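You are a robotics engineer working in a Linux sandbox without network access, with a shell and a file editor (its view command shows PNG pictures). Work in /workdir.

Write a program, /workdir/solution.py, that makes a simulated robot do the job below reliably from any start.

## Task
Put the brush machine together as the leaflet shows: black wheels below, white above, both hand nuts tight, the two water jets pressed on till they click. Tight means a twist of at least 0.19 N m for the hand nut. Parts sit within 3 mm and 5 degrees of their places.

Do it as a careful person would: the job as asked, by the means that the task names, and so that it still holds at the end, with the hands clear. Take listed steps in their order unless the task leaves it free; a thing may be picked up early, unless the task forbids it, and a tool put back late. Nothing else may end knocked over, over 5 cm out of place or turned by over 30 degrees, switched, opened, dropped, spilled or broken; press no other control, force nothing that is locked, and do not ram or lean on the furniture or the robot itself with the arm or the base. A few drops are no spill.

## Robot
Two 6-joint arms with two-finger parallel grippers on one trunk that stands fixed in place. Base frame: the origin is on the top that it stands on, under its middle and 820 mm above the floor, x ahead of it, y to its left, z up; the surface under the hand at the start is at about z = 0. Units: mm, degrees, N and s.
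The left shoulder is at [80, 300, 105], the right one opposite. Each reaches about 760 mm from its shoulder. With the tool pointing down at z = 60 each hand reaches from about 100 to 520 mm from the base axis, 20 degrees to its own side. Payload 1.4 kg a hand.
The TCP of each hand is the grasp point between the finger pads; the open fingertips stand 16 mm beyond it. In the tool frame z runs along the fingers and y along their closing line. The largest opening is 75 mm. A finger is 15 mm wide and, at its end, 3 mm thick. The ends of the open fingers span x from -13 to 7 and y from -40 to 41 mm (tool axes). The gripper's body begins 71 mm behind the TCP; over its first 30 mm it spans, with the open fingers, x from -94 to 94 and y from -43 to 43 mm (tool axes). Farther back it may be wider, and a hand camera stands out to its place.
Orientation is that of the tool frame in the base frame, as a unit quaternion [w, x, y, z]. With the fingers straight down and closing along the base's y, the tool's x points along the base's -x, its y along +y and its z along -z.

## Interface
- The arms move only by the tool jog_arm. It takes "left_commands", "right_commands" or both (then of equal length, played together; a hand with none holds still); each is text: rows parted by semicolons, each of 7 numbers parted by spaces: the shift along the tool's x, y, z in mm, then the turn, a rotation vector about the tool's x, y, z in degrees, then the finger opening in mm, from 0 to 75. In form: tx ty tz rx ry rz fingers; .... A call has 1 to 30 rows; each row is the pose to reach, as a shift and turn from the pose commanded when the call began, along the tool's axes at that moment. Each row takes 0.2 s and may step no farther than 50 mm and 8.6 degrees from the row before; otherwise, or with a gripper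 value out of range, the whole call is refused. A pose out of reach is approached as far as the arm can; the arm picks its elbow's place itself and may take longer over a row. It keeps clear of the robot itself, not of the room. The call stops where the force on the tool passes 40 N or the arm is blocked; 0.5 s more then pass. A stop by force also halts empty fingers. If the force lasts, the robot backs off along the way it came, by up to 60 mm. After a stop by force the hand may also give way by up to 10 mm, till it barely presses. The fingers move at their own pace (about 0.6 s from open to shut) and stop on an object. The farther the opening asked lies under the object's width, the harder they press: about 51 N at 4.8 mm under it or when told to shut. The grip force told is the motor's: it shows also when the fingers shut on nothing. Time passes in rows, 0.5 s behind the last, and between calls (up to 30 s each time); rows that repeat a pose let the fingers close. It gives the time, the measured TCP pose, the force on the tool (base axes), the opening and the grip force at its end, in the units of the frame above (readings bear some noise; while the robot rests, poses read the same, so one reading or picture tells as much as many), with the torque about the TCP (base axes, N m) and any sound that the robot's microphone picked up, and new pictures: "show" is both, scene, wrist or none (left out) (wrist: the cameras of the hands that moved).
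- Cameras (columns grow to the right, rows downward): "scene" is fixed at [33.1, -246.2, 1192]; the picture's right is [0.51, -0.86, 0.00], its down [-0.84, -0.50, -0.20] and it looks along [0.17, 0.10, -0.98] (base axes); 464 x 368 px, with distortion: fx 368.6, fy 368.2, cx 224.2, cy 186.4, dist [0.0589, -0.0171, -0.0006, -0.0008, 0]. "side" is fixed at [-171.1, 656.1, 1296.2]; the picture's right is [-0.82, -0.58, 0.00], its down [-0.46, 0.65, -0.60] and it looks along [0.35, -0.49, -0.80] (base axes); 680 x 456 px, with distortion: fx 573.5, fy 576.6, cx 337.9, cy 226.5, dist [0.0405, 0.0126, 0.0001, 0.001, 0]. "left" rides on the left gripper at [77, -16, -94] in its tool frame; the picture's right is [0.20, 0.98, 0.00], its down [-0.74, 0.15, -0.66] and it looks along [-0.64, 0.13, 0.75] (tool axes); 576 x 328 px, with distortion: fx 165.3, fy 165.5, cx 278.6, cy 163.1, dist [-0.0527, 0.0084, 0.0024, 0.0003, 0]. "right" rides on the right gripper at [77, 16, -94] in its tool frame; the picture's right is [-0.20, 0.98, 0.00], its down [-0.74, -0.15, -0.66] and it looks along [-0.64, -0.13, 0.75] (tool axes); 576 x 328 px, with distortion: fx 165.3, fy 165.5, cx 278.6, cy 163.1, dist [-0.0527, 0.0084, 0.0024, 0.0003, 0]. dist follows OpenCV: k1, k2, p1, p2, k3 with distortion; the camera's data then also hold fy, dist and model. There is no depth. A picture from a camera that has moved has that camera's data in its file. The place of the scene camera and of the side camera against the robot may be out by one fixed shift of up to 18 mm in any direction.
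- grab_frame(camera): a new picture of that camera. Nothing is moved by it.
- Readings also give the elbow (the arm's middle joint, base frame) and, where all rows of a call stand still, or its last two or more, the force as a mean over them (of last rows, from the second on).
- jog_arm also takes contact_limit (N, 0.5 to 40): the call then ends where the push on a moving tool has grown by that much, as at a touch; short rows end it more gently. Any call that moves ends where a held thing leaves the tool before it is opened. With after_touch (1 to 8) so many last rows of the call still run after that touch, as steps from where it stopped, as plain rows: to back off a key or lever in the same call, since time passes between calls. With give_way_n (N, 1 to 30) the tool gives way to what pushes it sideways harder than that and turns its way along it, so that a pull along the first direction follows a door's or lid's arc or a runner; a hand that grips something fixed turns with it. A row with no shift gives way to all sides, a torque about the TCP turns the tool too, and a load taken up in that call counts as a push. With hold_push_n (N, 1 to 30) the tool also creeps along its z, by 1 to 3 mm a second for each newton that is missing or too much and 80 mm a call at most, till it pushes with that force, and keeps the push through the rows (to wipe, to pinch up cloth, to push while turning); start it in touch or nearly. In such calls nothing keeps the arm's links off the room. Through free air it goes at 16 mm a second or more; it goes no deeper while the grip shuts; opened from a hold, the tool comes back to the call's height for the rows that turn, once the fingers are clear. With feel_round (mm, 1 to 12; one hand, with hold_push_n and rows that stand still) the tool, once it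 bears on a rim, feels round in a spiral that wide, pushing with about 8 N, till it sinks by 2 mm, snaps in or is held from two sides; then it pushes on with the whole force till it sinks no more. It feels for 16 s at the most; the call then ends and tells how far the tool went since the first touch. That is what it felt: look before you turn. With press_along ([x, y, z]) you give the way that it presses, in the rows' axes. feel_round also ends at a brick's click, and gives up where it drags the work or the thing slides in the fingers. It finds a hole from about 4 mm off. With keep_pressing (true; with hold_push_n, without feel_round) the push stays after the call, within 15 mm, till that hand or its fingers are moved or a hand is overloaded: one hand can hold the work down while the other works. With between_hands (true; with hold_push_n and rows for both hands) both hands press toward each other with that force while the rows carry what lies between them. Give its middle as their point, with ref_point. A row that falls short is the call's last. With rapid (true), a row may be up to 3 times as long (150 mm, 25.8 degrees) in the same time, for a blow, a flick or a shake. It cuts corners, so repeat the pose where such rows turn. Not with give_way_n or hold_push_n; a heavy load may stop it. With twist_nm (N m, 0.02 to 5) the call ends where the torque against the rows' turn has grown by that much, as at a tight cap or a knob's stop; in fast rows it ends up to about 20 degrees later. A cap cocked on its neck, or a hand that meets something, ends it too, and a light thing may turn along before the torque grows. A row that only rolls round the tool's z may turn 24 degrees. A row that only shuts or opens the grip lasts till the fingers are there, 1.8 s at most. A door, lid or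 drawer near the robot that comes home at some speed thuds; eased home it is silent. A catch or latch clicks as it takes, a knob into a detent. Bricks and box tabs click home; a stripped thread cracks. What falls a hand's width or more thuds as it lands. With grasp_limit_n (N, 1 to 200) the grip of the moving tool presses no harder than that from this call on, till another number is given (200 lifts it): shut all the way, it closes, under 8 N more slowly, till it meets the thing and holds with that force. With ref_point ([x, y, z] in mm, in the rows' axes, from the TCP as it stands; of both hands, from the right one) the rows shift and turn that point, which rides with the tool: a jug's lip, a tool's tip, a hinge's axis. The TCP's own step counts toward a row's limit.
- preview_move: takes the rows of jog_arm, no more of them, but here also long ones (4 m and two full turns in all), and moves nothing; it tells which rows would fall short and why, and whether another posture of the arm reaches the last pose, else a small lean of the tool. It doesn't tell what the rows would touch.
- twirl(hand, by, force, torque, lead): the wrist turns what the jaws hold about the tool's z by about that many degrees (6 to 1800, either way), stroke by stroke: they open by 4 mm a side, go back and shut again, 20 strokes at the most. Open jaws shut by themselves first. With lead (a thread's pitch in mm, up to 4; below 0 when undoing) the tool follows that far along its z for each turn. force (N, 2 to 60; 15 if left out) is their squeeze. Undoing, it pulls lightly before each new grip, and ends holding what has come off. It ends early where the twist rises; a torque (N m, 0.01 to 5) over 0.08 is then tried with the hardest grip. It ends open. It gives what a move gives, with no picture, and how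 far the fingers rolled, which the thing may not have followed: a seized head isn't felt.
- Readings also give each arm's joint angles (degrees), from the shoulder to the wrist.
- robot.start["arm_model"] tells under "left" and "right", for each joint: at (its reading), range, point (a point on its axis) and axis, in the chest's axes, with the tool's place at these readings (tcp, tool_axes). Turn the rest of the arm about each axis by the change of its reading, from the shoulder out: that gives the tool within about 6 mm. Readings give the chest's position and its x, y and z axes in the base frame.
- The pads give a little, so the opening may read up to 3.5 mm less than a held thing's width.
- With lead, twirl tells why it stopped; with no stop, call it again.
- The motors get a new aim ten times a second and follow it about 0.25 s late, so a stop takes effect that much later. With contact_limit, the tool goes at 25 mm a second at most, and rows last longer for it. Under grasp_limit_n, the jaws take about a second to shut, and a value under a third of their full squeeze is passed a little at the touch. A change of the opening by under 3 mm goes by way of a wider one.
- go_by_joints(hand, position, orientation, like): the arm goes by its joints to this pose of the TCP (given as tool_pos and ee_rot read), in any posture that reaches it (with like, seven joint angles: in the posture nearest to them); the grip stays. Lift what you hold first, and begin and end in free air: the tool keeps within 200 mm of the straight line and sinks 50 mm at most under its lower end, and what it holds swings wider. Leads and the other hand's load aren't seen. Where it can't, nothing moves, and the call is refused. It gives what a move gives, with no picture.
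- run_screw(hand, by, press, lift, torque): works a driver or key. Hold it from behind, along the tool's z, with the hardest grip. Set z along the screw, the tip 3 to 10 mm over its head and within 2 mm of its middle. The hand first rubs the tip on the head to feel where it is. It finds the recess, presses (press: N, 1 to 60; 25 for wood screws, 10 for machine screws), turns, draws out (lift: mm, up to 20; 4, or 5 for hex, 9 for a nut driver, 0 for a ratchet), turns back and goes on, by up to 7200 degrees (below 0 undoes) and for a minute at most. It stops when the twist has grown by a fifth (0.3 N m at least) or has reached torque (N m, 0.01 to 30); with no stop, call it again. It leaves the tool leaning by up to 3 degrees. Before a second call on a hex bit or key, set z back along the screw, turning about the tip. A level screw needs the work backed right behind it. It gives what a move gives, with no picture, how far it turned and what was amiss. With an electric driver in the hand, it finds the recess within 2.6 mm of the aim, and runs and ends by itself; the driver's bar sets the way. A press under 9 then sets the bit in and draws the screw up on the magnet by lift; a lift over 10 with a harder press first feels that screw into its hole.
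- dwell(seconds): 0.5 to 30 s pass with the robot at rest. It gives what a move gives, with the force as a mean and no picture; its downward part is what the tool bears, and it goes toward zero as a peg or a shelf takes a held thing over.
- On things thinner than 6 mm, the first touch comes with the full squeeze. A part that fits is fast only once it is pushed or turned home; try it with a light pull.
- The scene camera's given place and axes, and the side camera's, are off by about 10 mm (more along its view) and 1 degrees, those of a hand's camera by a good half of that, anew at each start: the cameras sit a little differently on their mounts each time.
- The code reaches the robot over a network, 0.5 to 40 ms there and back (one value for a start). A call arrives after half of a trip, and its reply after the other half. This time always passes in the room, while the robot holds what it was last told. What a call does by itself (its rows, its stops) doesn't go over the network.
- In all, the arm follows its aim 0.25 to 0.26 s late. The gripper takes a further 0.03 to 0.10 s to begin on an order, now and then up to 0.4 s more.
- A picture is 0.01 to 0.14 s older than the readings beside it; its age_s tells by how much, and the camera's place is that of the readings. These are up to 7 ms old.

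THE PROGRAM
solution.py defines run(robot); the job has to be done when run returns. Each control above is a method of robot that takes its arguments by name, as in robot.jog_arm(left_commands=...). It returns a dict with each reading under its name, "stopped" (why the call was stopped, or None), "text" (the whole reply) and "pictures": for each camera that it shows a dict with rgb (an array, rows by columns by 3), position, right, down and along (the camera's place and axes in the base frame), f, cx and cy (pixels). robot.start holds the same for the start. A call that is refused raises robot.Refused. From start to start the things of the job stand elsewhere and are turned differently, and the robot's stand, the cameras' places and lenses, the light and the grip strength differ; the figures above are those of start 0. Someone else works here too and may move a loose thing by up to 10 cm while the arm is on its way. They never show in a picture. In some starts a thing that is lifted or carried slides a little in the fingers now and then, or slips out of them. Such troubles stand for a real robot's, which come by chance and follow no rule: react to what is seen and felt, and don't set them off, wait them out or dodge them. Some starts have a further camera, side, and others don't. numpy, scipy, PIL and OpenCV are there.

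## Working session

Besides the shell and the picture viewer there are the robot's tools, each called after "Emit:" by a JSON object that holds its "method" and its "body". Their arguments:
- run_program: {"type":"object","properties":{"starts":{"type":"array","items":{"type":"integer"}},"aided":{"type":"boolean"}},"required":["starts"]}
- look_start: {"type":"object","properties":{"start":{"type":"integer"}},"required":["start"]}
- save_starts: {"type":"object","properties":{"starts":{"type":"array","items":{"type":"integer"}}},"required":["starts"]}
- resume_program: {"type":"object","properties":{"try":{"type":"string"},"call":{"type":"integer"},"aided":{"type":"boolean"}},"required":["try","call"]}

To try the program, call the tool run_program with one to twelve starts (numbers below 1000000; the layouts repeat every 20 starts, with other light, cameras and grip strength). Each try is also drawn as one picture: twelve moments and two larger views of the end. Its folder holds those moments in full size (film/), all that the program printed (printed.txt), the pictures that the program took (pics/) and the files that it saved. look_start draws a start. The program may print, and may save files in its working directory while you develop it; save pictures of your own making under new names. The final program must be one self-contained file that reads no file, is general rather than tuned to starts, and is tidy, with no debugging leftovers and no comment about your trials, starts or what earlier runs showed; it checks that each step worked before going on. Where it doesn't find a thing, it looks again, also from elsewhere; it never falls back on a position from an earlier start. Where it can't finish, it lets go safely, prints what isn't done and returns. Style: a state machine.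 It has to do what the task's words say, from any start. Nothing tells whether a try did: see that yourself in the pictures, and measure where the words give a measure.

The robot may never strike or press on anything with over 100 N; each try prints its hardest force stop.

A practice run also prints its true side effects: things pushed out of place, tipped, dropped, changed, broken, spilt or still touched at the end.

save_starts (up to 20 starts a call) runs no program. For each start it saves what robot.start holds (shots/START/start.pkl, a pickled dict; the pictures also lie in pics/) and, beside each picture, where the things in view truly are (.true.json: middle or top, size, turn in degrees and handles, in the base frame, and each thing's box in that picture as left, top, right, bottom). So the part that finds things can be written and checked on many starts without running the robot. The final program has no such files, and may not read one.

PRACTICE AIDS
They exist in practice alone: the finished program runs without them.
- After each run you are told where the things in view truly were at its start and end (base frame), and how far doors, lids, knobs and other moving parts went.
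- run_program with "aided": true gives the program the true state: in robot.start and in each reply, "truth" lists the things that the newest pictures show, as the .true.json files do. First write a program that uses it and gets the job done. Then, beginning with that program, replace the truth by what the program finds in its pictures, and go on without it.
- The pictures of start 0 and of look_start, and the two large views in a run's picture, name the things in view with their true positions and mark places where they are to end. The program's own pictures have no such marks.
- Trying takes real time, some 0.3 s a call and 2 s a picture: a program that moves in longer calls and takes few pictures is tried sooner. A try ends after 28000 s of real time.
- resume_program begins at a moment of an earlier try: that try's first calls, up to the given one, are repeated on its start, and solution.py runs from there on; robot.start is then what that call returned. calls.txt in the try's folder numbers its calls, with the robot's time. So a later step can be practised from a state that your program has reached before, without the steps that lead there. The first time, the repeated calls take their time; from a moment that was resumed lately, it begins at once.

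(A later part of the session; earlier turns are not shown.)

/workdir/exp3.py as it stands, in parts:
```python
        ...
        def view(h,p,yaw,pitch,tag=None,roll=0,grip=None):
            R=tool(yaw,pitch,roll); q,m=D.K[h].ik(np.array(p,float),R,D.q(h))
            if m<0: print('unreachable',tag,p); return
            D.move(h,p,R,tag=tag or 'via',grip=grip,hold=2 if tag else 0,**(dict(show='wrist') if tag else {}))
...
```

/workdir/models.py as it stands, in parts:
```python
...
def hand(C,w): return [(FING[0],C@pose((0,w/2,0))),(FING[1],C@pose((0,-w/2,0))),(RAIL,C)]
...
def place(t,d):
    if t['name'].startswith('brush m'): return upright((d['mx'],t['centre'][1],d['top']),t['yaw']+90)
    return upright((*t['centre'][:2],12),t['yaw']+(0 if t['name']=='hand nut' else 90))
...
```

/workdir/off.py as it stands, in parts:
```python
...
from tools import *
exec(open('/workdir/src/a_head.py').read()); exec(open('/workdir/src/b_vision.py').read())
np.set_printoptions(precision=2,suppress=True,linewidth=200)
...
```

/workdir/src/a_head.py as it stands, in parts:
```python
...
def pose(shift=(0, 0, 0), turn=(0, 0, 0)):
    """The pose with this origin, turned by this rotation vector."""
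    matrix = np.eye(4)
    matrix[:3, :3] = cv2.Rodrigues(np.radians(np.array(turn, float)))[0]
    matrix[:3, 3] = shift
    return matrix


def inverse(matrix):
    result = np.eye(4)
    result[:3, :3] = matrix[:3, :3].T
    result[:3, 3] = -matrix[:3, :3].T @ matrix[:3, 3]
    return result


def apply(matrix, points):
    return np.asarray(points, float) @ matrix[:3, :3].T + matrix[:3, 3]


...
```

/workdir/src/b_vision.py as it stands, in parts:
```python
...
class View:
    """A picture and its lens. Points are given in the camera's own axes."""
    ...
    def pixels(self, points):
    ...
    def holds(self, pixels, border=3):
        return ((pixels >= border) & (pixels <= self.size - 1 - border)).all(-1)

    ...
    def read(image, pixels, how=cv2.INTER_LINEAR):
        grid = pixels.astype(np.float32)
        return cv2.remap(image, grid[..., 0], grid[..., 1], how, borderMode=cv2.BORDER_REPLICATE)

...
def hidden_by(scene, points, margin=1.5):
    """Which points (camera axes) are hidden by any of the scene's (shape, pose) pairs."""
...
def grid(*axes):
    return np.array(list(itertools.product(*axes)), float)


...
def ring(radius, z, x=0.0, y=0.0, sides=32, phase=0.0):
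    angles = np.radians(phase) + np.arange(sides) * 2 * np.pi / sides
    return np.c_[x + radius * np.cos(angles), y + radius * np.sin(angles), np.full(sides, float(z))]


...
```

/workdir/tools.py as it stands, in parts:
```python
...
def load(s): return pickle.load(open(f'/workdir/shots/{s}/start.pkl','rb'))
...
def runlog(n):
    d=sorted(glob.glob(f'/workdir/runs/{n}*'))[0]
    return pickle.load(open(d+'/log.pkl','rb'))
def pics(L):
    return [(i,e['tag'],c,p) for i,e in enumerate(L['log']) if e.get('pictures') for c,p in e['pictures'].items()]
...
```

View /workdir/tmp/a.png

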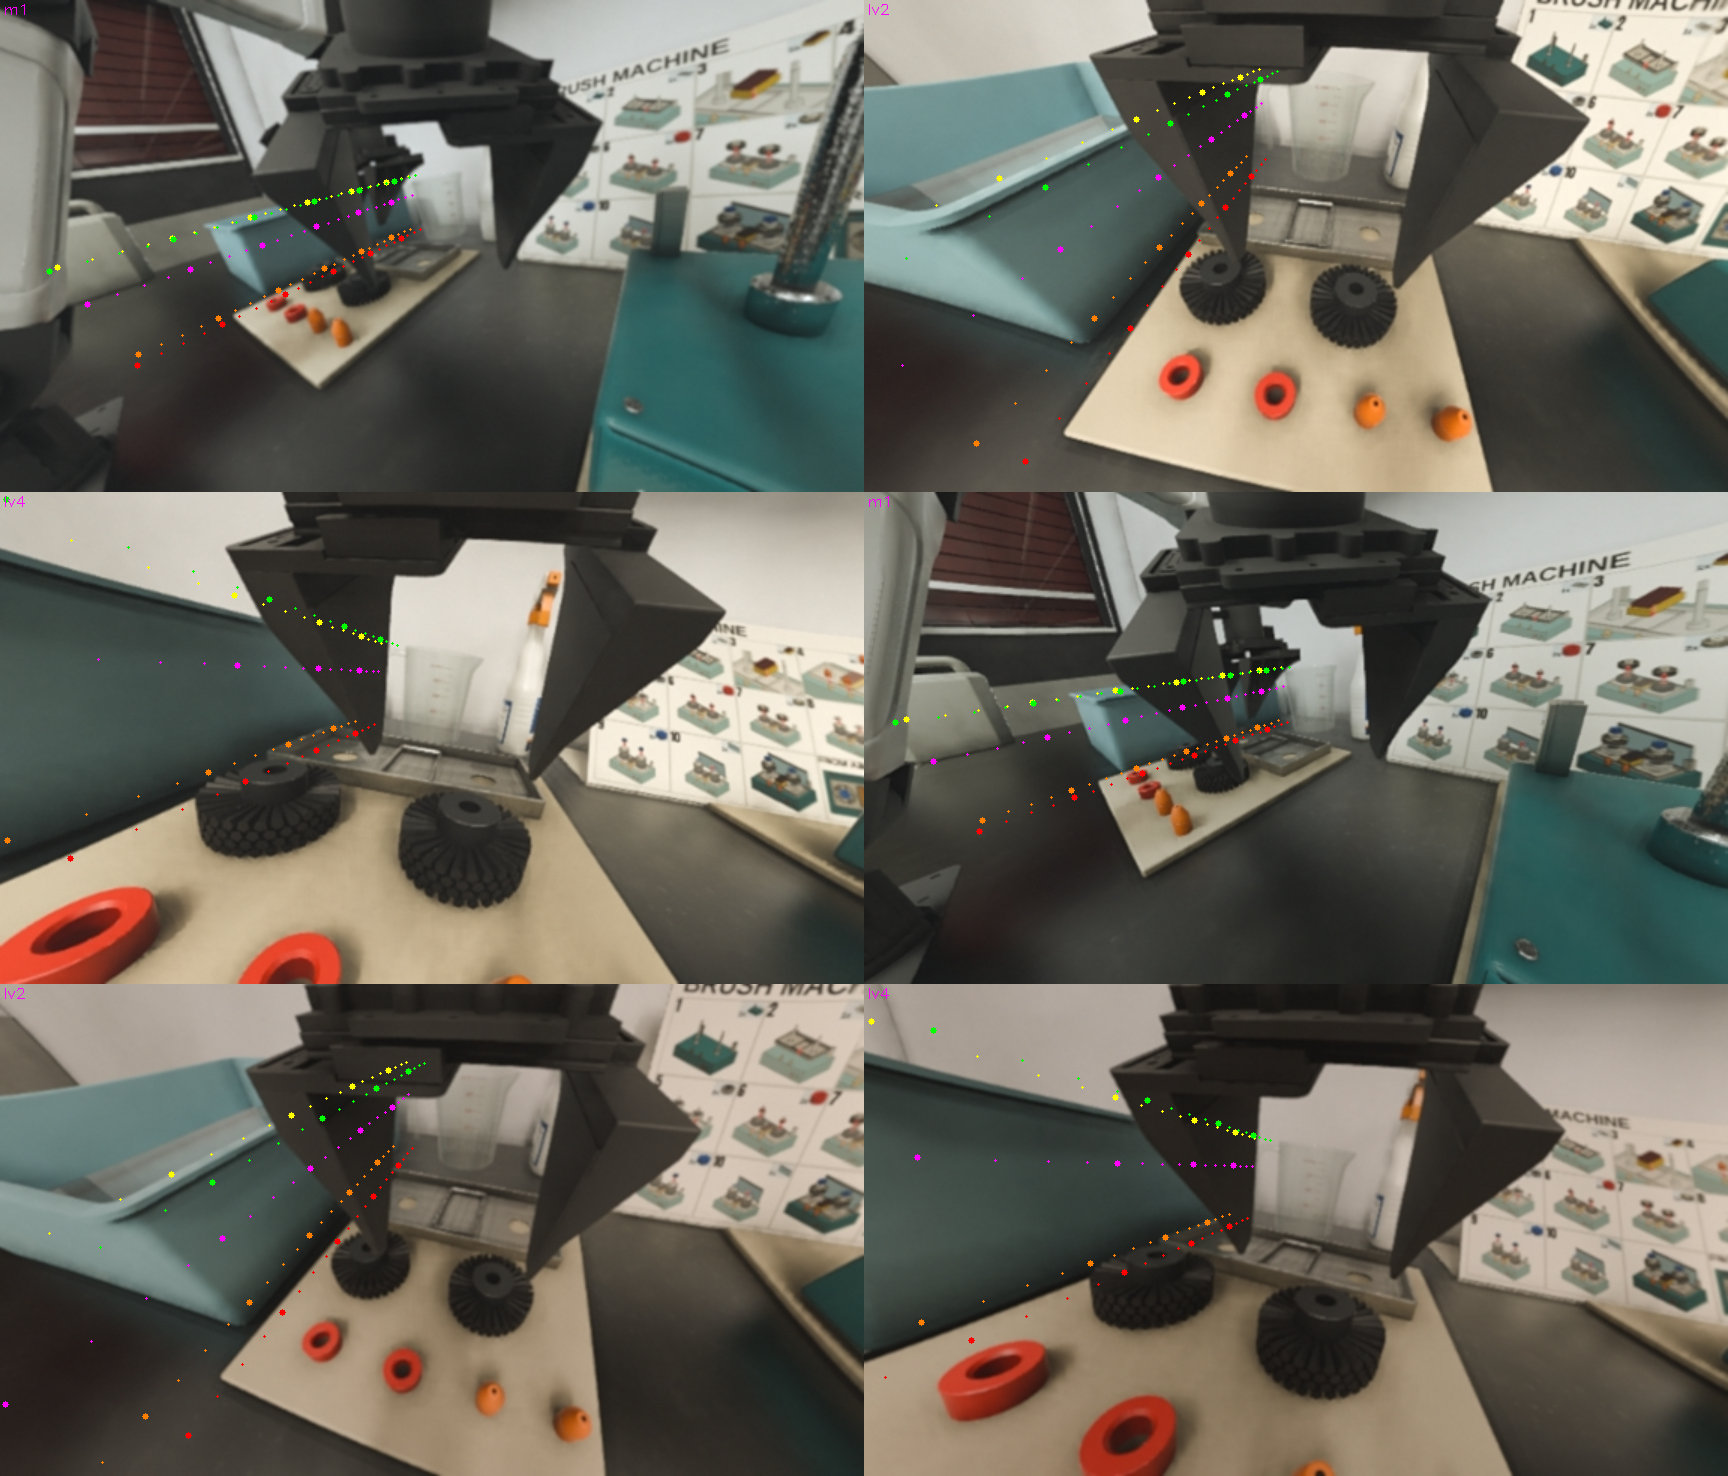

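```bash
cd /workdir; cat > colours.py <<'E'
from models import *
data=pickle.load(open('tmp/cams.pkl','rb')); d=pickle.load(open('tmp/dims.pkl','rb'))
SP={'brush machine base':grid((-50,0,50),(-120,-40,40,120),(0,)),'splash pan':grid((-35,35),(-100,-45,45,100),(2,)),'sole brush':grid((-28,0,28),(-10,10),(36,)),'splash guard':grid((0,),(-90,-30,30,90),(60,90)),
'black brush wheel':np.vstack([ring(13,34,sides=6),ring(29,23,sides=10)]),'white brush wheel':np.vstack([ring(13,34,sides=6),ring(29,23,sides=10)]),'spacer ring':ring(11,14,sides=8),'clamp disc':ring(15,9,sides=8),'hand nut':ring(11,22,sides=8),'water jet':grid((0,),(0,),(8,12,16,20))}
R={}
for c in data:
    v=View(c['p']); C=inverse(c['T']@pose(c['x'][:3],c['x'][3:])@c['M']); sc=hand(inverse(c['M']),c['e'][c['h']+'_grip_width'])
    im=cv2.GaussianBlur(v.rgb,(0,0),1); g=im.mean(2); white=im[g>np.percentile(g,88)].mean(0)
    for t in c['th']:
      for nm,pts in ((t['name'],SP[t['name']]),)+((('board',ring(35,0,sides=8)),) if t['name'][:3] in('cla','spa','han') and t['name']!='splash pan' else ()):
        P=apply(C@place(t,d),pts); px=v.pixels(P)
        if not(v.holds(px).all() and (P[:,2]>20).all()) or hidden_by(sc,P).any(): continue
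        col=np.median(v.read(im,px[None])[0],0)/white
        R.setdefault(nm,[]).append([(col[0]-col[1])/col.sum(),(col[1]-col[2])/col.sum(),col.mean()])
for k,a in R.items(): print(k,len(a),np.percentile(a,[3,50,97],axis=0).T.round(2).tolist())
E
python3 colours.py
```

```text
splash guard 5 [[-0.08, -0.08, -0.07], [-0.03, -0.02, -0.01], [0.58, 0.6, 0.62]]
white brush wheel 34 [[0.0, 0.01, 0.02], [0.01, 0.02, 0.04], [0.75, 0.85, 0.94]]
sole brush 37 [[-0.07, 0.37, 0.4], [0.0, 0.05, 0.07], [0.29, 0.33, 0.56]]
clamp disc 66 [[-0.0, 0.0, 0.02], [0.0, 0.01, 0.03], [0.52, 0.72, 0.86]]
board 96 [[0.01, 0.02, 0.05], [0.01, 0.04, 0.06], [0.64, 0.76, 0.88]]
hand nut 32 [[-0.17, -0.15, -0.14], [-0.22, -0.21, -0.19], [0.45, 0.53, 0.59]]
brush machine base 21 [[-0.22, -0.17, -0.08], [-0.0, 0.01, 0.02], [0.4, 0.44, 0.56]]
spacer ring 30 [[0.25, 0.4, 0.46], [0.05, 0.06, 0.07], [0.43, 0.52, 0.59]]
water jet 34 [[0.23, 0.29, 0.32], [0.16, 0.23, 0.27], [0.43, 0.51, 0.65]]
splash pan 13 [[-0.01, 0.01, 0.03], [0.02, 0.03, 0.06], [0.34, 0.45, 0.49]]
black brush wheel 27 [[-0.02, -0.0, 0.01], [-0.0, 0.01, 0.02], [0.19, 0.24, 0.28]]
```

```bash
cd /workdir; ls runs/004_start1/pics | head -5; head -c 600 runs/004_start1/calls.txt; df -h /workdir | tail -1; python3 -c "
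from tools import *
L=runlog('004_start1'); p=pics(L)[3][3]; print({k:v for k,v in p.items() if k!='rgb'}); print(L['log'][5]['text']); print([k for k in L['log'][5]])"
mkdir -p old; cp src/b_vision.py old/b_vision.py; sed -i "s#/workdir/src/b_vision.py#/workdir/old/b_vision.py#" off.py
```

```text
000_left.json
000_left.png
000_right.json
000_right.png
000_scene.json
1 0.8 s jog_arm
2 2.7 s jog_arm
3 4.6 s jog_arm
4 5.9 s jog_arm
5 7.2 s jog_arm
6 8.6 s jog_arm
7 10.5 s jog_arm
8 12.4 s jog_arm
9 14.2 s jog_arm
10 15.9 s jog_arm
11 17.8 s jog_arm
12 19.5 s jog_arm
13 21.1 s jog_arm
14 23.2 s jog_arm
15 26.1 s jog_arm
16 28.2 s jog_arm
17 30.2 s jog_arm
18 32.1 s jog_arm
19 35.2 s jog_arm
20 37.8 s jog_arm
21 39.3 s jog_arm
22 40.8 s jog_arm
23 42.8 s jog_arm
24 44.5 s jog_arm
25 45.8 s jog_arm
26 47.7 s jog_arm
27 48.8 s jog_arm
28 51.1 s jog_arm
29 52.5 s jog_arm
30 53.8 s jog_arm
31 55.1 s jog_arm
32 57.5 s jog_arm
33 59.0 s jog_arm
34 60.9 s jog_arm
35 /dev/vda        252G  1.7G   80G   3% /
{'position': array([ 397.6, -405.4,  297. ]), 'right': array([0.0939, 0.98  , 0.1754]), 'down': array([-0.2677, -0.1448,  0.9526]), 'along': array([ 0.9589, -0.1365,  0.2488]), 'f': 165.3, 'cx': 278.6, 'cy': 163.1, 'fy': 165.5, 'dist': array([-0.0527,  0.0084,  0.0024,  0.0003,  0.    ]), 'model': 'radial', 'age_s': 0.034}
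clock: 8.6
left_tool_pos: [397.2, 294.1, 122.3]
left_ee_rot: [-0.002, -0.002, 1.0, -0.006]
left_ft_force: [0.0, 0.1, 0.0]
left_mean force: [0.01, -0.15, -0.01]
left_wrist_torque: [0.0, -0.03, -0.05]
left_grip_width: 75.4
left_finger_force: 0.1
left_joint angles: [0.6, 24.7, 0.0, 75.0, 80.5, 89.3, 0.8]
left_elbow: [192.3, 301.9, 347.1]
right_tool_pos: [514.5, -421.4, 325.2]
right_ee_rot: [0.53, 0.0, 0.848, -0.003]
right_ft_force: [-3.0, 0.7, -1.4]
right_mean force: [-3.94, 1.4, -3.43]
right_wrist_torque: [-0.01, 0.12, -0.06]
right_grip_width: 0.0
right_finger_force: 45.8
right_joint angles: [-20.4, 6.6, 0.0, 72.7, 38.1, 72.2, -9.4]
right_elbow: [107.3, -318.8, 370.5]
right joints allow a turn about the tool's z of: [130.0, -110.0]
chest position: [0.1, -0.0, 105.0]
chest axes: [[1.0, 0.0, 0.0], [0.0, 1.0, 0.0], [0.0, 0.0, 1.0]]
['tag', 'cmd', 'stopped', 'text', 'clock', 'left_tool_pos', 'left_ee_rot', 'left_ft_force', 'left_wrist_torque', 'left_grip_width', 'left_finger_force', 'left_joint angles', 'left_elbow', 'right_tool_pos', 'right_ee_rot', 'right_ft_force', 'right_wrist_torque', 'right_grip_width', 'right_finger_force', 'right_joint angles', 'right_elbow', 'chest position', 'chest axes', "right joints allow a turn about the tool's z of", 'left_mean force', 'right_mean force', 'pictures', 'truth']
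```

```bash
cd /workdir; cat > src/a_head.py <<'E'
import itertools
from collections import namedtuple
from functools import cached_property

import cv2
import numpy as np
from scipy.linalg import block_diag
from scipy.spatial import ConvexHull
from scipy.spatial.transform import Rotation

# ---------------------------------------------------------------------------
# Poses (4 x 4 matrices; mm and degrees)
# ---------------------------------------------------------------------------


def pose(shift=(0, 0, 0), turn=(0, 0, 0)):
    """The pose with this origin, turned by this rotation vector."""
    matrix = np.eye(4)
    matrix[:3, :3] = cv2.Rodrigues(np.radians(np.array(turn, float)))[0]
    matrix[:3, 3] = shift
    return matrix


def inverse(matrix):
    result = np.eye(4)
    result[:3, :3] = matrix[:3, :3].T
    result[:3, 3] = -matrix[:3, :3].T @ matrix[:3, 3]
    return result


def apply(matrix, points):
    return np.asarray(points, float) @ matrix[:3, :3].T + matrix[:3, 3]


def from_axes(origin, axes):
    matrix = pose(origin)
    matrix[:3, :3] = Rotation.from_matrix(np.array(axes, float).T).as_matrix()
    return matrix


def turn_of(matrix):
    return np.degrees(cv2.Rodrigues(np.ascontiguousarray(matrix[:3, :3]))[0][:, 0])


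def yaw_of(matrix):
    return np.degrees(np.arctan2(matrix[1, 0] - matrix[0, 1], matrix[0, 0] + matrix[1, 1]))


def tilt_of(matrix):
    return np.degrees(np.arccos(np.clip(matrix[2, 2], -1, 1)))


def upright(position=(0, 0, 0), yaw=0.0):
    return pose(position, (0, 0, yaw))


def leaning(position, yaw, pitch):
    """A tool pose that closes level, its fingers swung from straight down toward the yaw by the pitch."""
    return upright(position, yaw) @ pose(turn=(0, 180 - pitch, 0))


def nudged(matrix, step):
    """The pose shifted by step[:3] and turned about its origin by step[3:], in the outer axes."""
    result = pose(turn=step[3:6]) @ matrix
    result[:3, 3] = matrix[:3, 3] + step[:3]
    return result


def shifted(matrix, x=0.0, y=0.0, z=0.0):
    return pose((x, y, z)) @ matrix


def gap(target, source):
    """The step that nudges source onto target."""
    return np.concatenate([target[:3, 3] - source[:3, 3], turn_of(target @ inverse(source))])


def lever(offset):
    """Turns a small step about one point into the same step about a point at this offset from it."""
    x, y, z = np.radians(offset)
    matrix = np.eye(6)
    matrix[:3, 3:] = ((0, z, -y), (-z, 0, x), (y, -x, 0))
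    return matrix


def step_axes(matrix):
    """Turns a step given in the pose's own axes into the outer axes."""
    return np.kron(np.eye(2), matrix[:3, :3])


def norm(vector):
    return float(np.linalg.norm(vector))


def wrap(angle, period=360.0):
    return (angle + period / 2) % period - period / 2


def spread(*sigmas):
    return np.diag(np.square(np.array(sigmas, float)))


def grid(*axes):
    return np.stack(np.meshgrid(*axes, indexing="ij"), -1).reshape(-1, len(axes)).astype(float)


def span(half, step):
    return np.arange(-int(half / step), int(half / step) + 1) * float(step)


E
cat > src/b_vision.py <<'E'
# ---------------------------------------------------------------------------
# Seeing: shapes made of convex bodies, fitted to the edges in a picture
# ---------------------------------------------------------------------------

# What falls off across a body's outline, as weights on red, green and blue.
CONTRAST = {
    "teal": (-1.0, 0.5, 0.5),
    "red": (0.9, -0.9, 0.0),
    "yellow": (0.5, 0.3, -0.8),
    "orange": (0.7, 0.0, -0.7),
    "blue": (-0.8, 0.0, 0.8),
    "dark": (-0.33, -0.34, -0.33),
    "light": (0.33, 0.34, 0.33),
    "any": (0.0, 0.0, 0.0),
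}


class Body:
    """The hull of some points, grown by a rounding radius. With no contrast it shows no outline."""

    def __init__(self, points, contrast=None, weight=1.0, rounding=0.0, solid=True):
        self.points = np.array(points, float)
        self.contrast, self.weight, self.rounding, self.solid = contrast, weight, rounding, solid
        self.centre = self.points.mean(0)
        self.radius = np.linalg.norm(self.points - self.centre, axis=1).max() + rounding

    @cached_property
    def planes(self):
        return np.unique(ConvexHull(self.points).equations.round(5), axis=0)

    def distance(self, points):
        """How far each point lies outside the body, at the least."""
        return (points @ self.planes[:, :3].T + self.planes[:, 3]).max(1) - self.rounding

    def filling(self, spacing):
        """The body's corners and a lattice of points inside it."""
        bounds = zip(self.points.min(0) - self.rounding, self.points.max(0) + self.rounding)
        lattice = grid(*(np.linspace(low, high, int((high - low) / spacing) + 2) for low, high in bounds))
        return np.vstack([self.points, lattice[self.distance(lattice) < 0.5]])

    def hides(self, eye, points, margin):
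        """Which points lie behind the body, or within the margin of its shadow."""
        hidden = np.zeros(len(points), bool)
        if not self.solid:
            return hidden
        rays, offset = points - eye, self.centre - eye
        along = np.clip(rays @ offset / (rays ** 2).sum(1), 0, 1)
        near = np.linalg.norm(rays * along[:, None] - offset, axis=1) < self.radius + margin
        if not near.any():
            return hidden
        rate = rays[near] @ self.planes[:, :3].T + 1e-9
        depth = self.planes[:, :3] @ eye + self.planes[:, 3] - self.rounding
        for grow in (-0.4 - self.rounding / 2, margin):
            cross = (grow - depth) / rate
            enter = np.where(rate < 0, cross, 0).max(1)
            leave = np.where(rate > 0, cross, np.inf).min(1)
            hidden[near] |= (enter < leave) & ((enter if grow < 0 else leave) < 1)
        return hidden


class View:
    """A picture and its lens. Points are given in the camera's own axes."""

    def __init__(self, picture):
        self.rgb = np.asarray(picture["rgb"], np.float32)
        self.size = np.array(self.rgb.shape[1::-1])
        self.focal = np.array([picture["f"], picture.get("fy", picture["f"])], float)
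        self.centre = np.array([picture["cx"], picture["cy"]], float)
        self.dist = np.array(picture.get("dist", np.zeros(5)), float)
        self.widest = 2 * ((self.size / 2 / self.focal) ** 2).sum()
        self.stated = from_axes(picture["position"], [picture[axis] for axis in ("right", "down", "along")])
        self.slopes = {}

    def pixels(self, points):
        flat = np.clip(points[..., :2] / np.maximum(points[..., 2:], 1e-3), -4, 4)
        x, y = flat[..., 0], flat[..., 1]
        k1, k2, p1, p2, k3 = self.dist
        square = x * x + y * y
        capped = np.minimum(square, self.widest)
        scale = 1 + capped * (k1 + capped * (k2 + capped * k3))
        bent = np.stack([x * scale + 2 * p1 * x * y + p2 * (square + 2 * x * x),
                         y * scale + 2 * p2 * x * y + p1 * (square + 2 * y * y)], -1)
        return bent * self.focal + self.centre

    def holds(self, pixels, border=3):
        return ((pixels >= border) & (pixels <= self.size - 1 - border)).all(-1)

    @staticmethod
    def read(image, pixels, how=cv2.INTER_LINEAR):
        where = pixels.astype(np.float32)
        return cv2.remap(image, where[..., 0], where[..., 1], how, borderMode=cv2.BORDER_REPLICATE)

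    @cached_property
    def hues(self):
        """Each pixel's red over green, green over blue, and brightness, against the picture's white."""
        smooth = cv2.GaussianBlur(self.rgb, (0, 0), 1)
        grey = smooth.mean(2)
        colour = (smooth + 1) / smooth[grey >= np.percentile(grey, 88)].mean(0)
        return np.dstack([-np.diff(colour, axis=2) / colour.sum(2, keepdims=True), colour.mean(2)])

    def tint(self, colour):
        """How like the colour (its hues and their tolerances) each pixel is, from 0 to 1."""
        hues, tolerances = colour
        return np.exp(-0.5 * (((self.hues - hues) / tolerances) ** 4).sum(2)).astype(np.float32)

    def uncovered(self, scene):
        """A mask of the pixels that none of the scene's (shape, pose) pairs covers."""
        mask = np.ones(self.rgb.shape[:2], np.uint8)
        for shape, placed in scene:
            for body in shape:
                corners = self.pixels(apply(placed, body.points)).astype(np.int32)
                cv2.fillConvexPoly(mask, cv2.convexHull(corners), 0)
        return cv2.erode(mask, np.ones((5, 5), np.uint8))

    def edge_strength(self, pixels, normals, contrast, blur):
        """How sharply the given contrast falls off along the normals, against the local brightness."""
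        if blur not in self.slopes:
            smooth = cv2.GaussianBlur(self.rgb, (0, 0), blur)
            light = cv2.GaussianBlur(self.rgb.mean(2), (0, 0), 6)[..., None] + 50
            gain = np.float32(np.hypot(blur, 1.0) * 2.5 / 8) / light
            self.slopes[blur] = [cv2.Sobel(smooth, -1, *axis) * gain for axis in ((1, 0), (0, 1))]
        how = cv2.INTER_CUBIC if blur <= 1 else cv2.INTER_LINEAR
        right, down = (self.read(slope, pixels, how) for slope in self.slopes[blur])
        across = right * normals[..., :1] + down * normals[..., 1:]
        along = down * normals[..., :1] - right * normals[..., 1:]
        signed = -(across * contrast).sum(-1) - 0.5 * np.abs((along * contrast).sum(-1))
        unsigned = (np.linalg.norm(across, axis=-1) - 0.5 * np.linalg.norm(along, axis=-1)) / 2
        return np.maximum(np.where(contrast.any(-1), signed, unsigned), 0)


Outline = namedtuple("Outline", "points outward contrast weight body")


def joined(outlines):
    return Outline(*(np.concatenate(column) for column in zip(*outlines)))


def body_outline(view, body, placed, spacing):
    """Evenly spaced points on the body's silhouette, and the way out from each, in its own axes."""
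    seen = apply(placed, body.points)
    front = np.flatnonzero(seen[:, 2] > 15)
    if len(front) < 3:
        return np.zeros((0, 3)), np.zeros((0, 3))
    flat = seen[front, :2] / seen[front, 2:]
    rim = cv2.convexHull(flat.astype(np.float32), returnPoints=False)[:, 0]
    start, end = front[rim], front[np.roll(rim, -1)]
    lengths = np.linalg.norm(view.pixels(seen[end]) - view.pixels(seen[start]), axis=1) + 1e-6
    count = max(int(lengths.sum() / spacing), 10)
    place = np.interp((np.arange(count) + 0.5) * lengths.sum() / count,
                      np.r_[0, np.cumsum(lengths)], np.arange(len(rim) + 1))
    start, end, part = start[place.astype(int)], end[place.astype(int)], place % 1
    part = part * seen[start, 2] / (part * seen[start, 2] + (1 - part) * seen[end, 2])
    side = body.points[end] - body.points[start]
    points = body.points[start] + part[:, None] * side
    outward = np.cross(side, points - inverse(placed)[:3, 3])
    outward /= np.linalg.norm(outward, axis=1, keepdims=True) + 1e-9
    outward *= np.sign(((points - body.centre) * outward).sum(1, keepdims=True))
    return points + body.rounding * outward, outward


def hidden_by(scene, points, margin=1.5):
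    """Which points (camera axes) are hidden by any of the scene's (shape, pose) pairs."""
    hidden = np.zeros(len(points), bool)
    for shape, placed in scene:
        back = inverse(placed)
        local = apply(back, points)
        for body in shape:
            hidden |= body.hides(back[:3, 3], local, margin)
    return hidden


def outline(view, shape, placed, scene=(), spacing=3.0, whole=False):
    """The visible edges of a shape; with whole, also those that fall outside the picture."""
    eye, found = inverse(placed)[:3, 3], []
    for number, body in enumerate(shape):
        if body.contrast:
            points, outward = body_outline(view, body, placed, spacing)
            free = np.ones(len(points), bool)
            for other in shape:
                if other is not body and other.contrast == body.contrast != "any" and body.solid:
                    free &= ~other.hides(eye, eye + 3 * (points + outward - eye), 0)
            ones = np.ones(free.sum())
            found.append((points[free], outward[free], np.outer(ones, CONTRAST[body.contrast]),
                          ones * body.weight, np.full(len(ones), number)))
    edges = joined(found)
    seen = apply(placed, edges.points)
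    keep = (seen[:, 2] > 15) & (whole | view.holds(view.pixels(seen)))
    if keep.any():
        keep[keep] = ~hidden_by([(shape, placed), *scene], seen[keep])
    return Outline(*(column[keep] for column in edges))


def outlines(view, pairs, scene, spacing=3.0):
    """The outline of each (shape, pose) pair, as far as the others and the scene leave it in sight."""
    return [outline(view, *pair, [*pairs[:n], *pairs[n + 1:], *scene], spacing) for n, pair in enumerate(pairs)]


def edge_pixels(view, edges, placed):
    """Pixels and outward normals of the edges, for one pose or a stack of poses."""
    axes, origin = np.swapaxes(placed[..., :3, :3], -1, -2), placed[..., None, :3, 3]
    seen = edges.points @ axes + origin
    pixels = view.pixels(seen)
    along = view.pixels(seen + 0.1 * np.cross(edges.outward @ axes, seen / np.maximum(seen[..., 2:], 1))) - pixels
    normals = np.stack([-along[..., 1], along[..., 0]], -1)
    return pixels, normals / (np.linalg.norm(normals, axis=-1, keepdims=True) + 1e-9)


def edge_slopes(view, edges, placed, normals):
    """How many pixels each edge point moves along its normal for a small step of its shape."""
    seen = apply(placed, edges.points)
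    moved = view.pixels(seen + 0.01 * np.eye(3)[:, None]) - view.pixels(seen)
    slope = (moved * normals).sum(-1).T / 0.01
    return np.hstack([slope, np.radians(np.cross(seen - placed[:3, 3], slope))])


def likeness(strength):
    return strength / (strength + 0.08)


def score_poses(view, edges, poses, blur, mask=None):
    """For each pose, how well the edges lie on the picture's own, from 0 to 1."""
    scores = []
    for chunk in np.array_split(poses, 1 + len(poses) // 200):
        pixels, normals = edge_pixels(view, edges, chunk)
        weight = edges.weight * view.holds(pixels)
        if mask is not None:
            weight = weight * view.read(mask, pixels, cv2.INTER_NEAREST)
        match = likeness(view.edge_strength(pixels, normals, edges.contrast, blur))
        scores.append((match * weight).sum(1) / (weight.sum(1) + 0.15 * edges.weight.sum()))
    return np.concatenate(scores)


def best_step(view, edges, placed, covariance):
    """The step within the covariance that lays the edges best, searched along the ways that show most."""
    slopes = edge_slopes(view, edges, placed, edge_pixels(view, edges, placed)[1])
    root = np.linalg.cholesky(covariance)
    _, shows, ways = np.linalg.svd(slopes @ root / np.sqrt(len(slopes)), full_matrices=False)
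    pitch = max(1.5, np.prod(np.maximum(6 * shows[:3], 1.5)) ** (1 / 3) / 17)
    amounts = grid(*(span(3 * pixels, pitch) / pixels for pixels in shows[:3]))
    steps = amounts @ ways[:3] @ root.T
    scores = score_poses(view, edges, np.array([nudged(placed, step) for step in steps]), 2.5 if pitch > 2 else 1.5)
    return steps[(scores * (1 - 0.02 * (amounts ** 2).sum(1))).argmax()]


def match_edges(view, edges, placed, reach):
    """For each edge point: its normal, the way to the best edge near it, and that edge's likeness."""
    pixels, normals = edge_pixels(view, edges, placed)
    steps = np.arange(-np.ceil(4 * reach) - 2, np.ceil(4 * reach) + 3) / 2
    strength = view.edge_strength(pixels[:, None] + steps[:, None] * normals[:, None], normals[:, None],
                                  edges.contrast[:, None], 0.6 if reach < 2.5 else 1.0)
    before, middle, after = strength[:, :-2], strength[:, 1:-1], strength[:, 2:]
    peaks = likeness(middle) * ((middle >= before) & (middle > after))
    best = np.arange(len(pixels)), (peaks * np.exp(-0.5 * (steps[1:-1] / reach) ** 2)).argmax(1)
    bend = np.minimum(before[best] - 2 * middle[best] + after[best], -1e-9)
    way = steps[1:-1][best[1]] + 0.25 * np.clip((before[best] - after[best]) / bend, -1, 1)
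    return normals, way, peaks[best]


Fit = namedtuple("Fit", "steps covariance support counts")


def fit(view, pairs, covariance, scene=(), reaches=(4, 3, 2, 1.5, 1, 1)):
    """Find a step for each (shape, pose) pair, within their joint covariance, that suits the picture.

    Each outline may also seem a fraction of a pixel too fat or thin. Its support tells which share
    of it has an edge under it in the end, its count how much of it is in sight.
    """
    number, size = len(pairs), len(covariance)
    prior = block_diag(np.linalg.inv(covariance), np.eye(number) / 0.3 ** 2)
    values, information = np.zeros(size + number), prior
    support, counts = np.zeros(number), np.zeros(number)
    for turn, reach in enumerate(reaches):
        moved = [(shape, nudged(placed, values[6 * n:6 * n + 6])) for n, (shape, placed) in enumerate(pairs)]
        if turn % 2 == 0:
            in_sight = outlines(view, moved, scene)
        rows = []
        for n, edges in enumerate(in_sight):
            counts[n] = edges.weight.sum()
            if counts[n]:
                normals, way, match = match_edges(view, edges, moved[n][1], reach)
                slope = np.zeros((len(way), len(values)))
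                slope[:, 6 * n:6 * n + 6] = edge_slopes(view, edges, moved[n][1], normals)
                slope[:, size + n] = 1
                miss = way - values[size + n]
                support[n] = (edges.weight * np.minimum(match / 0.4, 1) * (np.abs(miss) < 1.2)).sum() / counts[n]
                rows.append((slope, miss, edges.weight * match))
        if not rows:
            break
        slope, miss, weight = (np.concatenate(column) for column in zip(*rows))
        step = np.zeros(len(values))
        for _ in range(5):
            trust = weight / (1 + ((miss - slope @ step) / (0.7 * reach)) ** 2) ** 2 / (1.5 * reach)
            information = prior + slope.T @ (slope * trust[:, None])
            step = np.linalg.solve(information, slope.T @ (trust * miss) - prior @ values)
        values = values + step
    return Fit(values[:size], np.linalg.inv(information)[:size, :size], support, counts)


def candidates(view, camera, kind, spots, mask):
    """Upright poses on the given spots at which the picture shows the kind's colour and outline, best first."""
    back, tint = inverse(camera), view.tint(kind.colour)
    yaw_step = np.clip(600 / kind.reach, 4, 20)
    yaws = span(kind.symmetry / 2, yaw_step) if kind.symmetry else [0]
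    tinted = []
    for yaw in yaws:
        probes = apply(upright(yaw=yaw), np.vstack([kind.probes, kind.surroundings]))
        pixels = view.pixels(apply(back, spots[:, None] + probes))
        shown = view.holds(pixels) * view.read(mask, pixels, cv2.INTER_NEAREST)
        inside, outside = np.split(view.read(tint, pixels) * shown, [len(kind.probes)], 1)
        inside = inside.sum(1) / np.maximum(shown[:, :len(kind.probes)].sum(1), 0.7 * len(kind.probes))
        tinted.append(np.c_[spots, np.full(len(spots), yaw), inside, inside - 0.5 * outside.mean(1)][inside > 0.4])
    tinted = np.vstack(tinted)
    tinted = tinted[np.argsort(-tinted[:, 5])[:3000]]
    tiles, tile_of = np.unique(np.c_[tinted[:, :2] // 70, tinted[:, 3] // 25], axis=0, return_inverse=True)
    scores = np.zeros(len(tinted))
    for tile in range(len(tiles)):
        members = np.flatnonzero(tile_of.ravel() == tile)
        poses = np.array([back @ upright(row[:3], row[3]) for row in tinted[members]])
        edges = outline(view, kind.shape, poses[0], spacing=2 + kind.reach / 25, whole=True)
        if len(edges.points):
            scores[members] = score_poses(view, edges, poses, 1.5, mask) * np.sqrt(tinted[members, 4])
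    while len(scores) and scores.max() > 0.12:
        best = tinted[scores.argmax()]
        yield upright(best[:3], best[3])
        scores[np.linalg.norm(tinted[:, :2] - best[:2], axis=1) < 15] = 0


E
cat > src/c_shapes.py <<'E'
# ---------------------------------------------------------------------------
# The machine, its parts and the hand. A part's origin is the middle of its underside, the
# machine's the middle of its deck; the machine's x points from its front to its back.
# ---------------------------------------------------------------------------

TABLE, BOARD = 0.0, 12.0
DECK_HEIGHT = 70.0
SHAFT_Y, COLLAR_TOP, THREAD_FOOT, SHAFT_TOP = 75.0, 18.0, 106.0, 131.0
NIPPLE_X, NIPPLE_Y, NIPPLE_FOOT, NIPPLE_TOP = -76.0, 32.0, 8.0, 20.5
POST_X, POST_TOP = 74.0, 50.0


def ring(radius, z, x=0.0, y=0.0, sides=32):
    angles = np.arange(sides) * 2 * np.pi / sides
    return np.c_[x + radius * np.cos(angles), y + radius * np.sin(angles), np.full(sides, float(z))]


def lathe(*profile, **where):
    """Points of a body of revolution through the (radius, z) pairs."""
    return np.vstack([ring(radius, z, **where) for radius, z in profile])


def both(size, points=2):
    return np.linspace(-size, size, points)


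def line(points, contrast, weight=1.0):
    """An outline that hides nothing."""
    return Body(points, contrast, weight, solid=False)


def machine_shape():
    bodies = [Body(grid(both(79.8, 8), both(132.7, 12), (-60.2, -7)), "teal", rounding=7)]
    for side in (1, -1):
        shaft, nipple = {"y": side * SHAFT_Y}, {"x": NIPPLE_X, "y": side * NIPPLE_Y}
        bodies += [
            Body(lathe((11.9, 0), (11.9, COLLAR_TOP - 1), (10.9, COLLAR_TOP), **shaft), "any", 0.5),
            Body(lathe((5.8, COLLAR_TOP), (5.8, THREAD_FOOT), **shaft), "any", 0.5),
            Body(lathe((4.4, THREAD_FOOT), (4.4, SHAFT_TOP - 1), (3.4, SHAFT_TOP), **shaft), "any"),
            Body(lathe((8.5, 0), (8.5, NIPPLE_FOOT), sides=6, **nipple), "orange", 1.5),
            Body(lathe((3.6, NIPPLE_FOOT), (3.6, NIPPLE_TOP - 0.8), (2.8, NIPPLE_TOP), **nipple), "orange", 1.5),
            Body(grid(POST_X + both(7.7), (side * 107.3, side * 124.5), (0, POST_TOP)), "any"),
        ]
    return bodies


def pan_shape():
    bodies = [line(grid(both(54.7), both(121.4, 13), (0, 17)), "any"),
              line(grid(both(52.3), both(119, 13), (17,)), "dark", 0.7),
              line(grid(both(43.9), both(25.6), (13,)), "light", 0.7),
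              Body(grid(both(54), both(121), (0, 2)))]
    for side in (1, -1):
        bodies += [line(ring(11.5, 2.3, y=side * SHAFT_Y), "any", 1.5),
                   Body(grid((side * 52.7, side * 54.7), both(121.4), (0, 17))),
                   Body(grid(both(54.7), (side * 119.4, side * 121.4), (0, 17)))]
    return bodies


def wheel_shape(contrast):
    return [Body(lathe((37.9, 1.7), (37.9, 22.8)), contrast, 0.7), Body(lathe((18, 22.8), (18, 33.9))),
            line(ring(18, 34), "light"), line(ring(6.3, 34), "dark", 2)]


def nut_shape():
    bodies = [Body(lathe((17, 8.6), (17, 22.4), sides=12), "blue", 1.5)]
    for x, y, _ in ring(1, 0, sides=6):
        lobe = lathe((6.5, 8.6), (6.5, 22.4), x=13 * x, y=13 * y, sides=16)
        root = lathe((10, 8.6), (10, 22.4), x=4 * x, y=4 * y, sides=16)
        bodies.append(Body(np.vstack([lobe, root]), "blue", 1.5))
    return bodies + [Body(lathe((9, 0), (9, 8.6), sides=12))]


def finger_shape(side):
    """A finger in tool axes, with its pad in the plane y = 0."""
    tip = [(3.6, 0, 15.2), (3.6, 2.3, 15.2), (1.1, 0, 16), (1.1, 1.8, 16), (-8.6, 0, 15.8), (-8.6, 1.8, 15.8)]
    kink = [(3.6, 0.9, -10.4), (3.6, 6.6, -10.4), (-29.3, 0, -10.4), (-19.6, 4, -10.4)]
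    root = [(3.6, 4.5, -50), (3.6, 23.1, -50), (-60, 0, -49.2), (-60, 8, -49.2)]
    carriage = [(4, 4, -72), (4, 24, -72), (-80, 0, -72), (-80, 24, -72)]
    return [Body(np.multiply(points, (1, side, 1)), contrast, weight)
            for points, contrast, weight in ((tip + kink, "dark", 2), (kink + root, "dark", 1), (root + carriage, None, 1))]


FINGERS = {side: finger_shape(side) for side in (1, -1)}
PALM = [Body(grid((-90, 5), both(45), (-100, -65))), Body(lathe((35, -100), (35, -200), x=-44, sides=12))]
FINGERTIP = np.array([3.6, 0, 16])


class Kind:
    """What a sort of thing looks like, and how it is held.

    colour: hues and tolerances as in View.tint, to be found at the probes.
    symmetry: the turn after which it looks the same, 0 if it is round.
    width, grip_level, pitches: the fingers close across its y, their tips this far above its underside.
    """

    def __init__(self, name, shape, colour, probes, symmetry=0, count=2, width=0, grip_level=0, pitches=(32, 38, 44)):
        self.name, self.shape, self.colour, self.probes = name, shape, colour, probes
        self.symmetry, self.count = symmetry, count
        self.width, self.grip_level, self.pitches = width, grip_level, pitches
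        self.solids = [body for body in shape if body.solid]
        self.points = np.vstack([body.filling(14) for body in self.solids])
        self.height = self.points[:, 2].max()
        self.reach = np.linalg.norm(self.points[:, :2], axis=1).max()
        self.surroundings = ring(1, self.points[:, 2].min(), sides=8) * np.r_[1.5 * self.points[:, :2].max(0) + 10, 1]


WHEEL_PROBES = np.vstack([ring(13, 34, sides=5), ring(29, 23, sides=8)])
MACHINE = Kind("machine base", machine_shape(), ((-0.17, 0.01, 0.45), (0.1, 0.07, 0.3)),
               grid(both(65, 3), both(120, 4), (0,)), symmetry=180, count=1)
PAN = Kind("splash pan", pan_shape(), ((0.01, 0.03, 0.45), (0.04, 0.04, 0.2)),
           grid(both(38, 3), (-105, -45, 45, 105), (2,)), symmetry=180, count=1, width=51, grip_level=3.5)
SOLE = Kind("sole brush", [Body(grid(both(37.5), both(20.3), (1.5, 18.5)), "yellow", rounding=1.5),
                           Body(grid(both(36.7), both(18.7), (20, 36)), "red", 0.5)],
            ((0.37, 0.05, 0.36), (0.16, 0.07, 0.22)), grid(both(28, 4), both(11), (36,)),
            symmetry=180, count=1, width=44, grip_level=12, pitches=(25, 32, 38))
JET = Kind("water jet", [Body(lathe((8.3, 0), (8.7, 18.7), (3.9, 30)), "orange", 1.5)],
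           ((0.28, 0.22, 0.52), (0.12, 0.1, 0.28)), grid((0,), (0,), (6, 11, 16, 21)),
           width=18, grip_level=5, pitches=(22, 28, 34))
BLACK_WHEEL = Kind("black wheel", wheel_shape("dark"), ((0, 0.01, 0.22), (0.06, 0.06, 0.12)), WHEEL_PROBES,
                   width=36, grip_level=24.5)
WHITE_WHEEL = Kind("white wheel", wheel_shape("any"), ((0.01, 0.015, 0.85), (0.035, 0.035, 0.25)), WHEEL_PROBES,
                   width=36, grip_level=24.5)
SPACER = Kind("spacer ring", [Body(lathe((12.9, 0.7), (12.9, 13.3)), "red", 1.5, 0.7), line(ring(7.8, 14), "dark", 0.5)],
              ((0.39, 0.06, 0.52), (0.17, 0.07, 0.28)), ring(11, 14, sides=8), width=28, grip_level=3)
DISC = Kind("clamp disc", [Body(lathe((23, 0), (23, 9))), line(ring(23, 9), "any"), line(ring(7.4, 9), "any", 0.5)],
            ((0.005, 0.01, 0.68), (0.025, 0.025, 0.28)), ring(15, 9, sides=8), width=46, grip_level=1.5)
NUT = Kind("hand nut", nut_shape(), ((-0.15, -0.21, 0.53), (0.09, 0.1, 0.28)), ring(11, 22, sides=8),
           symmetry=60, width=35, grip_level=4)
GUARD = Kind("splash guard", [Body(grid(both(1.5), both(120, 13), (103.4, 115)), "dark"),
                              line(grid(both(1.5), both(120, 13), (0, 114)), "blue")],
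             ((-0.08, -0.03, 0.58), (0.055, 0.05, 0.25)), grid((0,), both(100, 6), (45, 85)),
             symmetry=180, count=1, width=6)
PARTS = (PAN, SOLE, JET, BLACK_WHEEL, SPACER, WHITE_WHEEL, DISC, NUT, GUARD)


E
```

```text
(no output)
```

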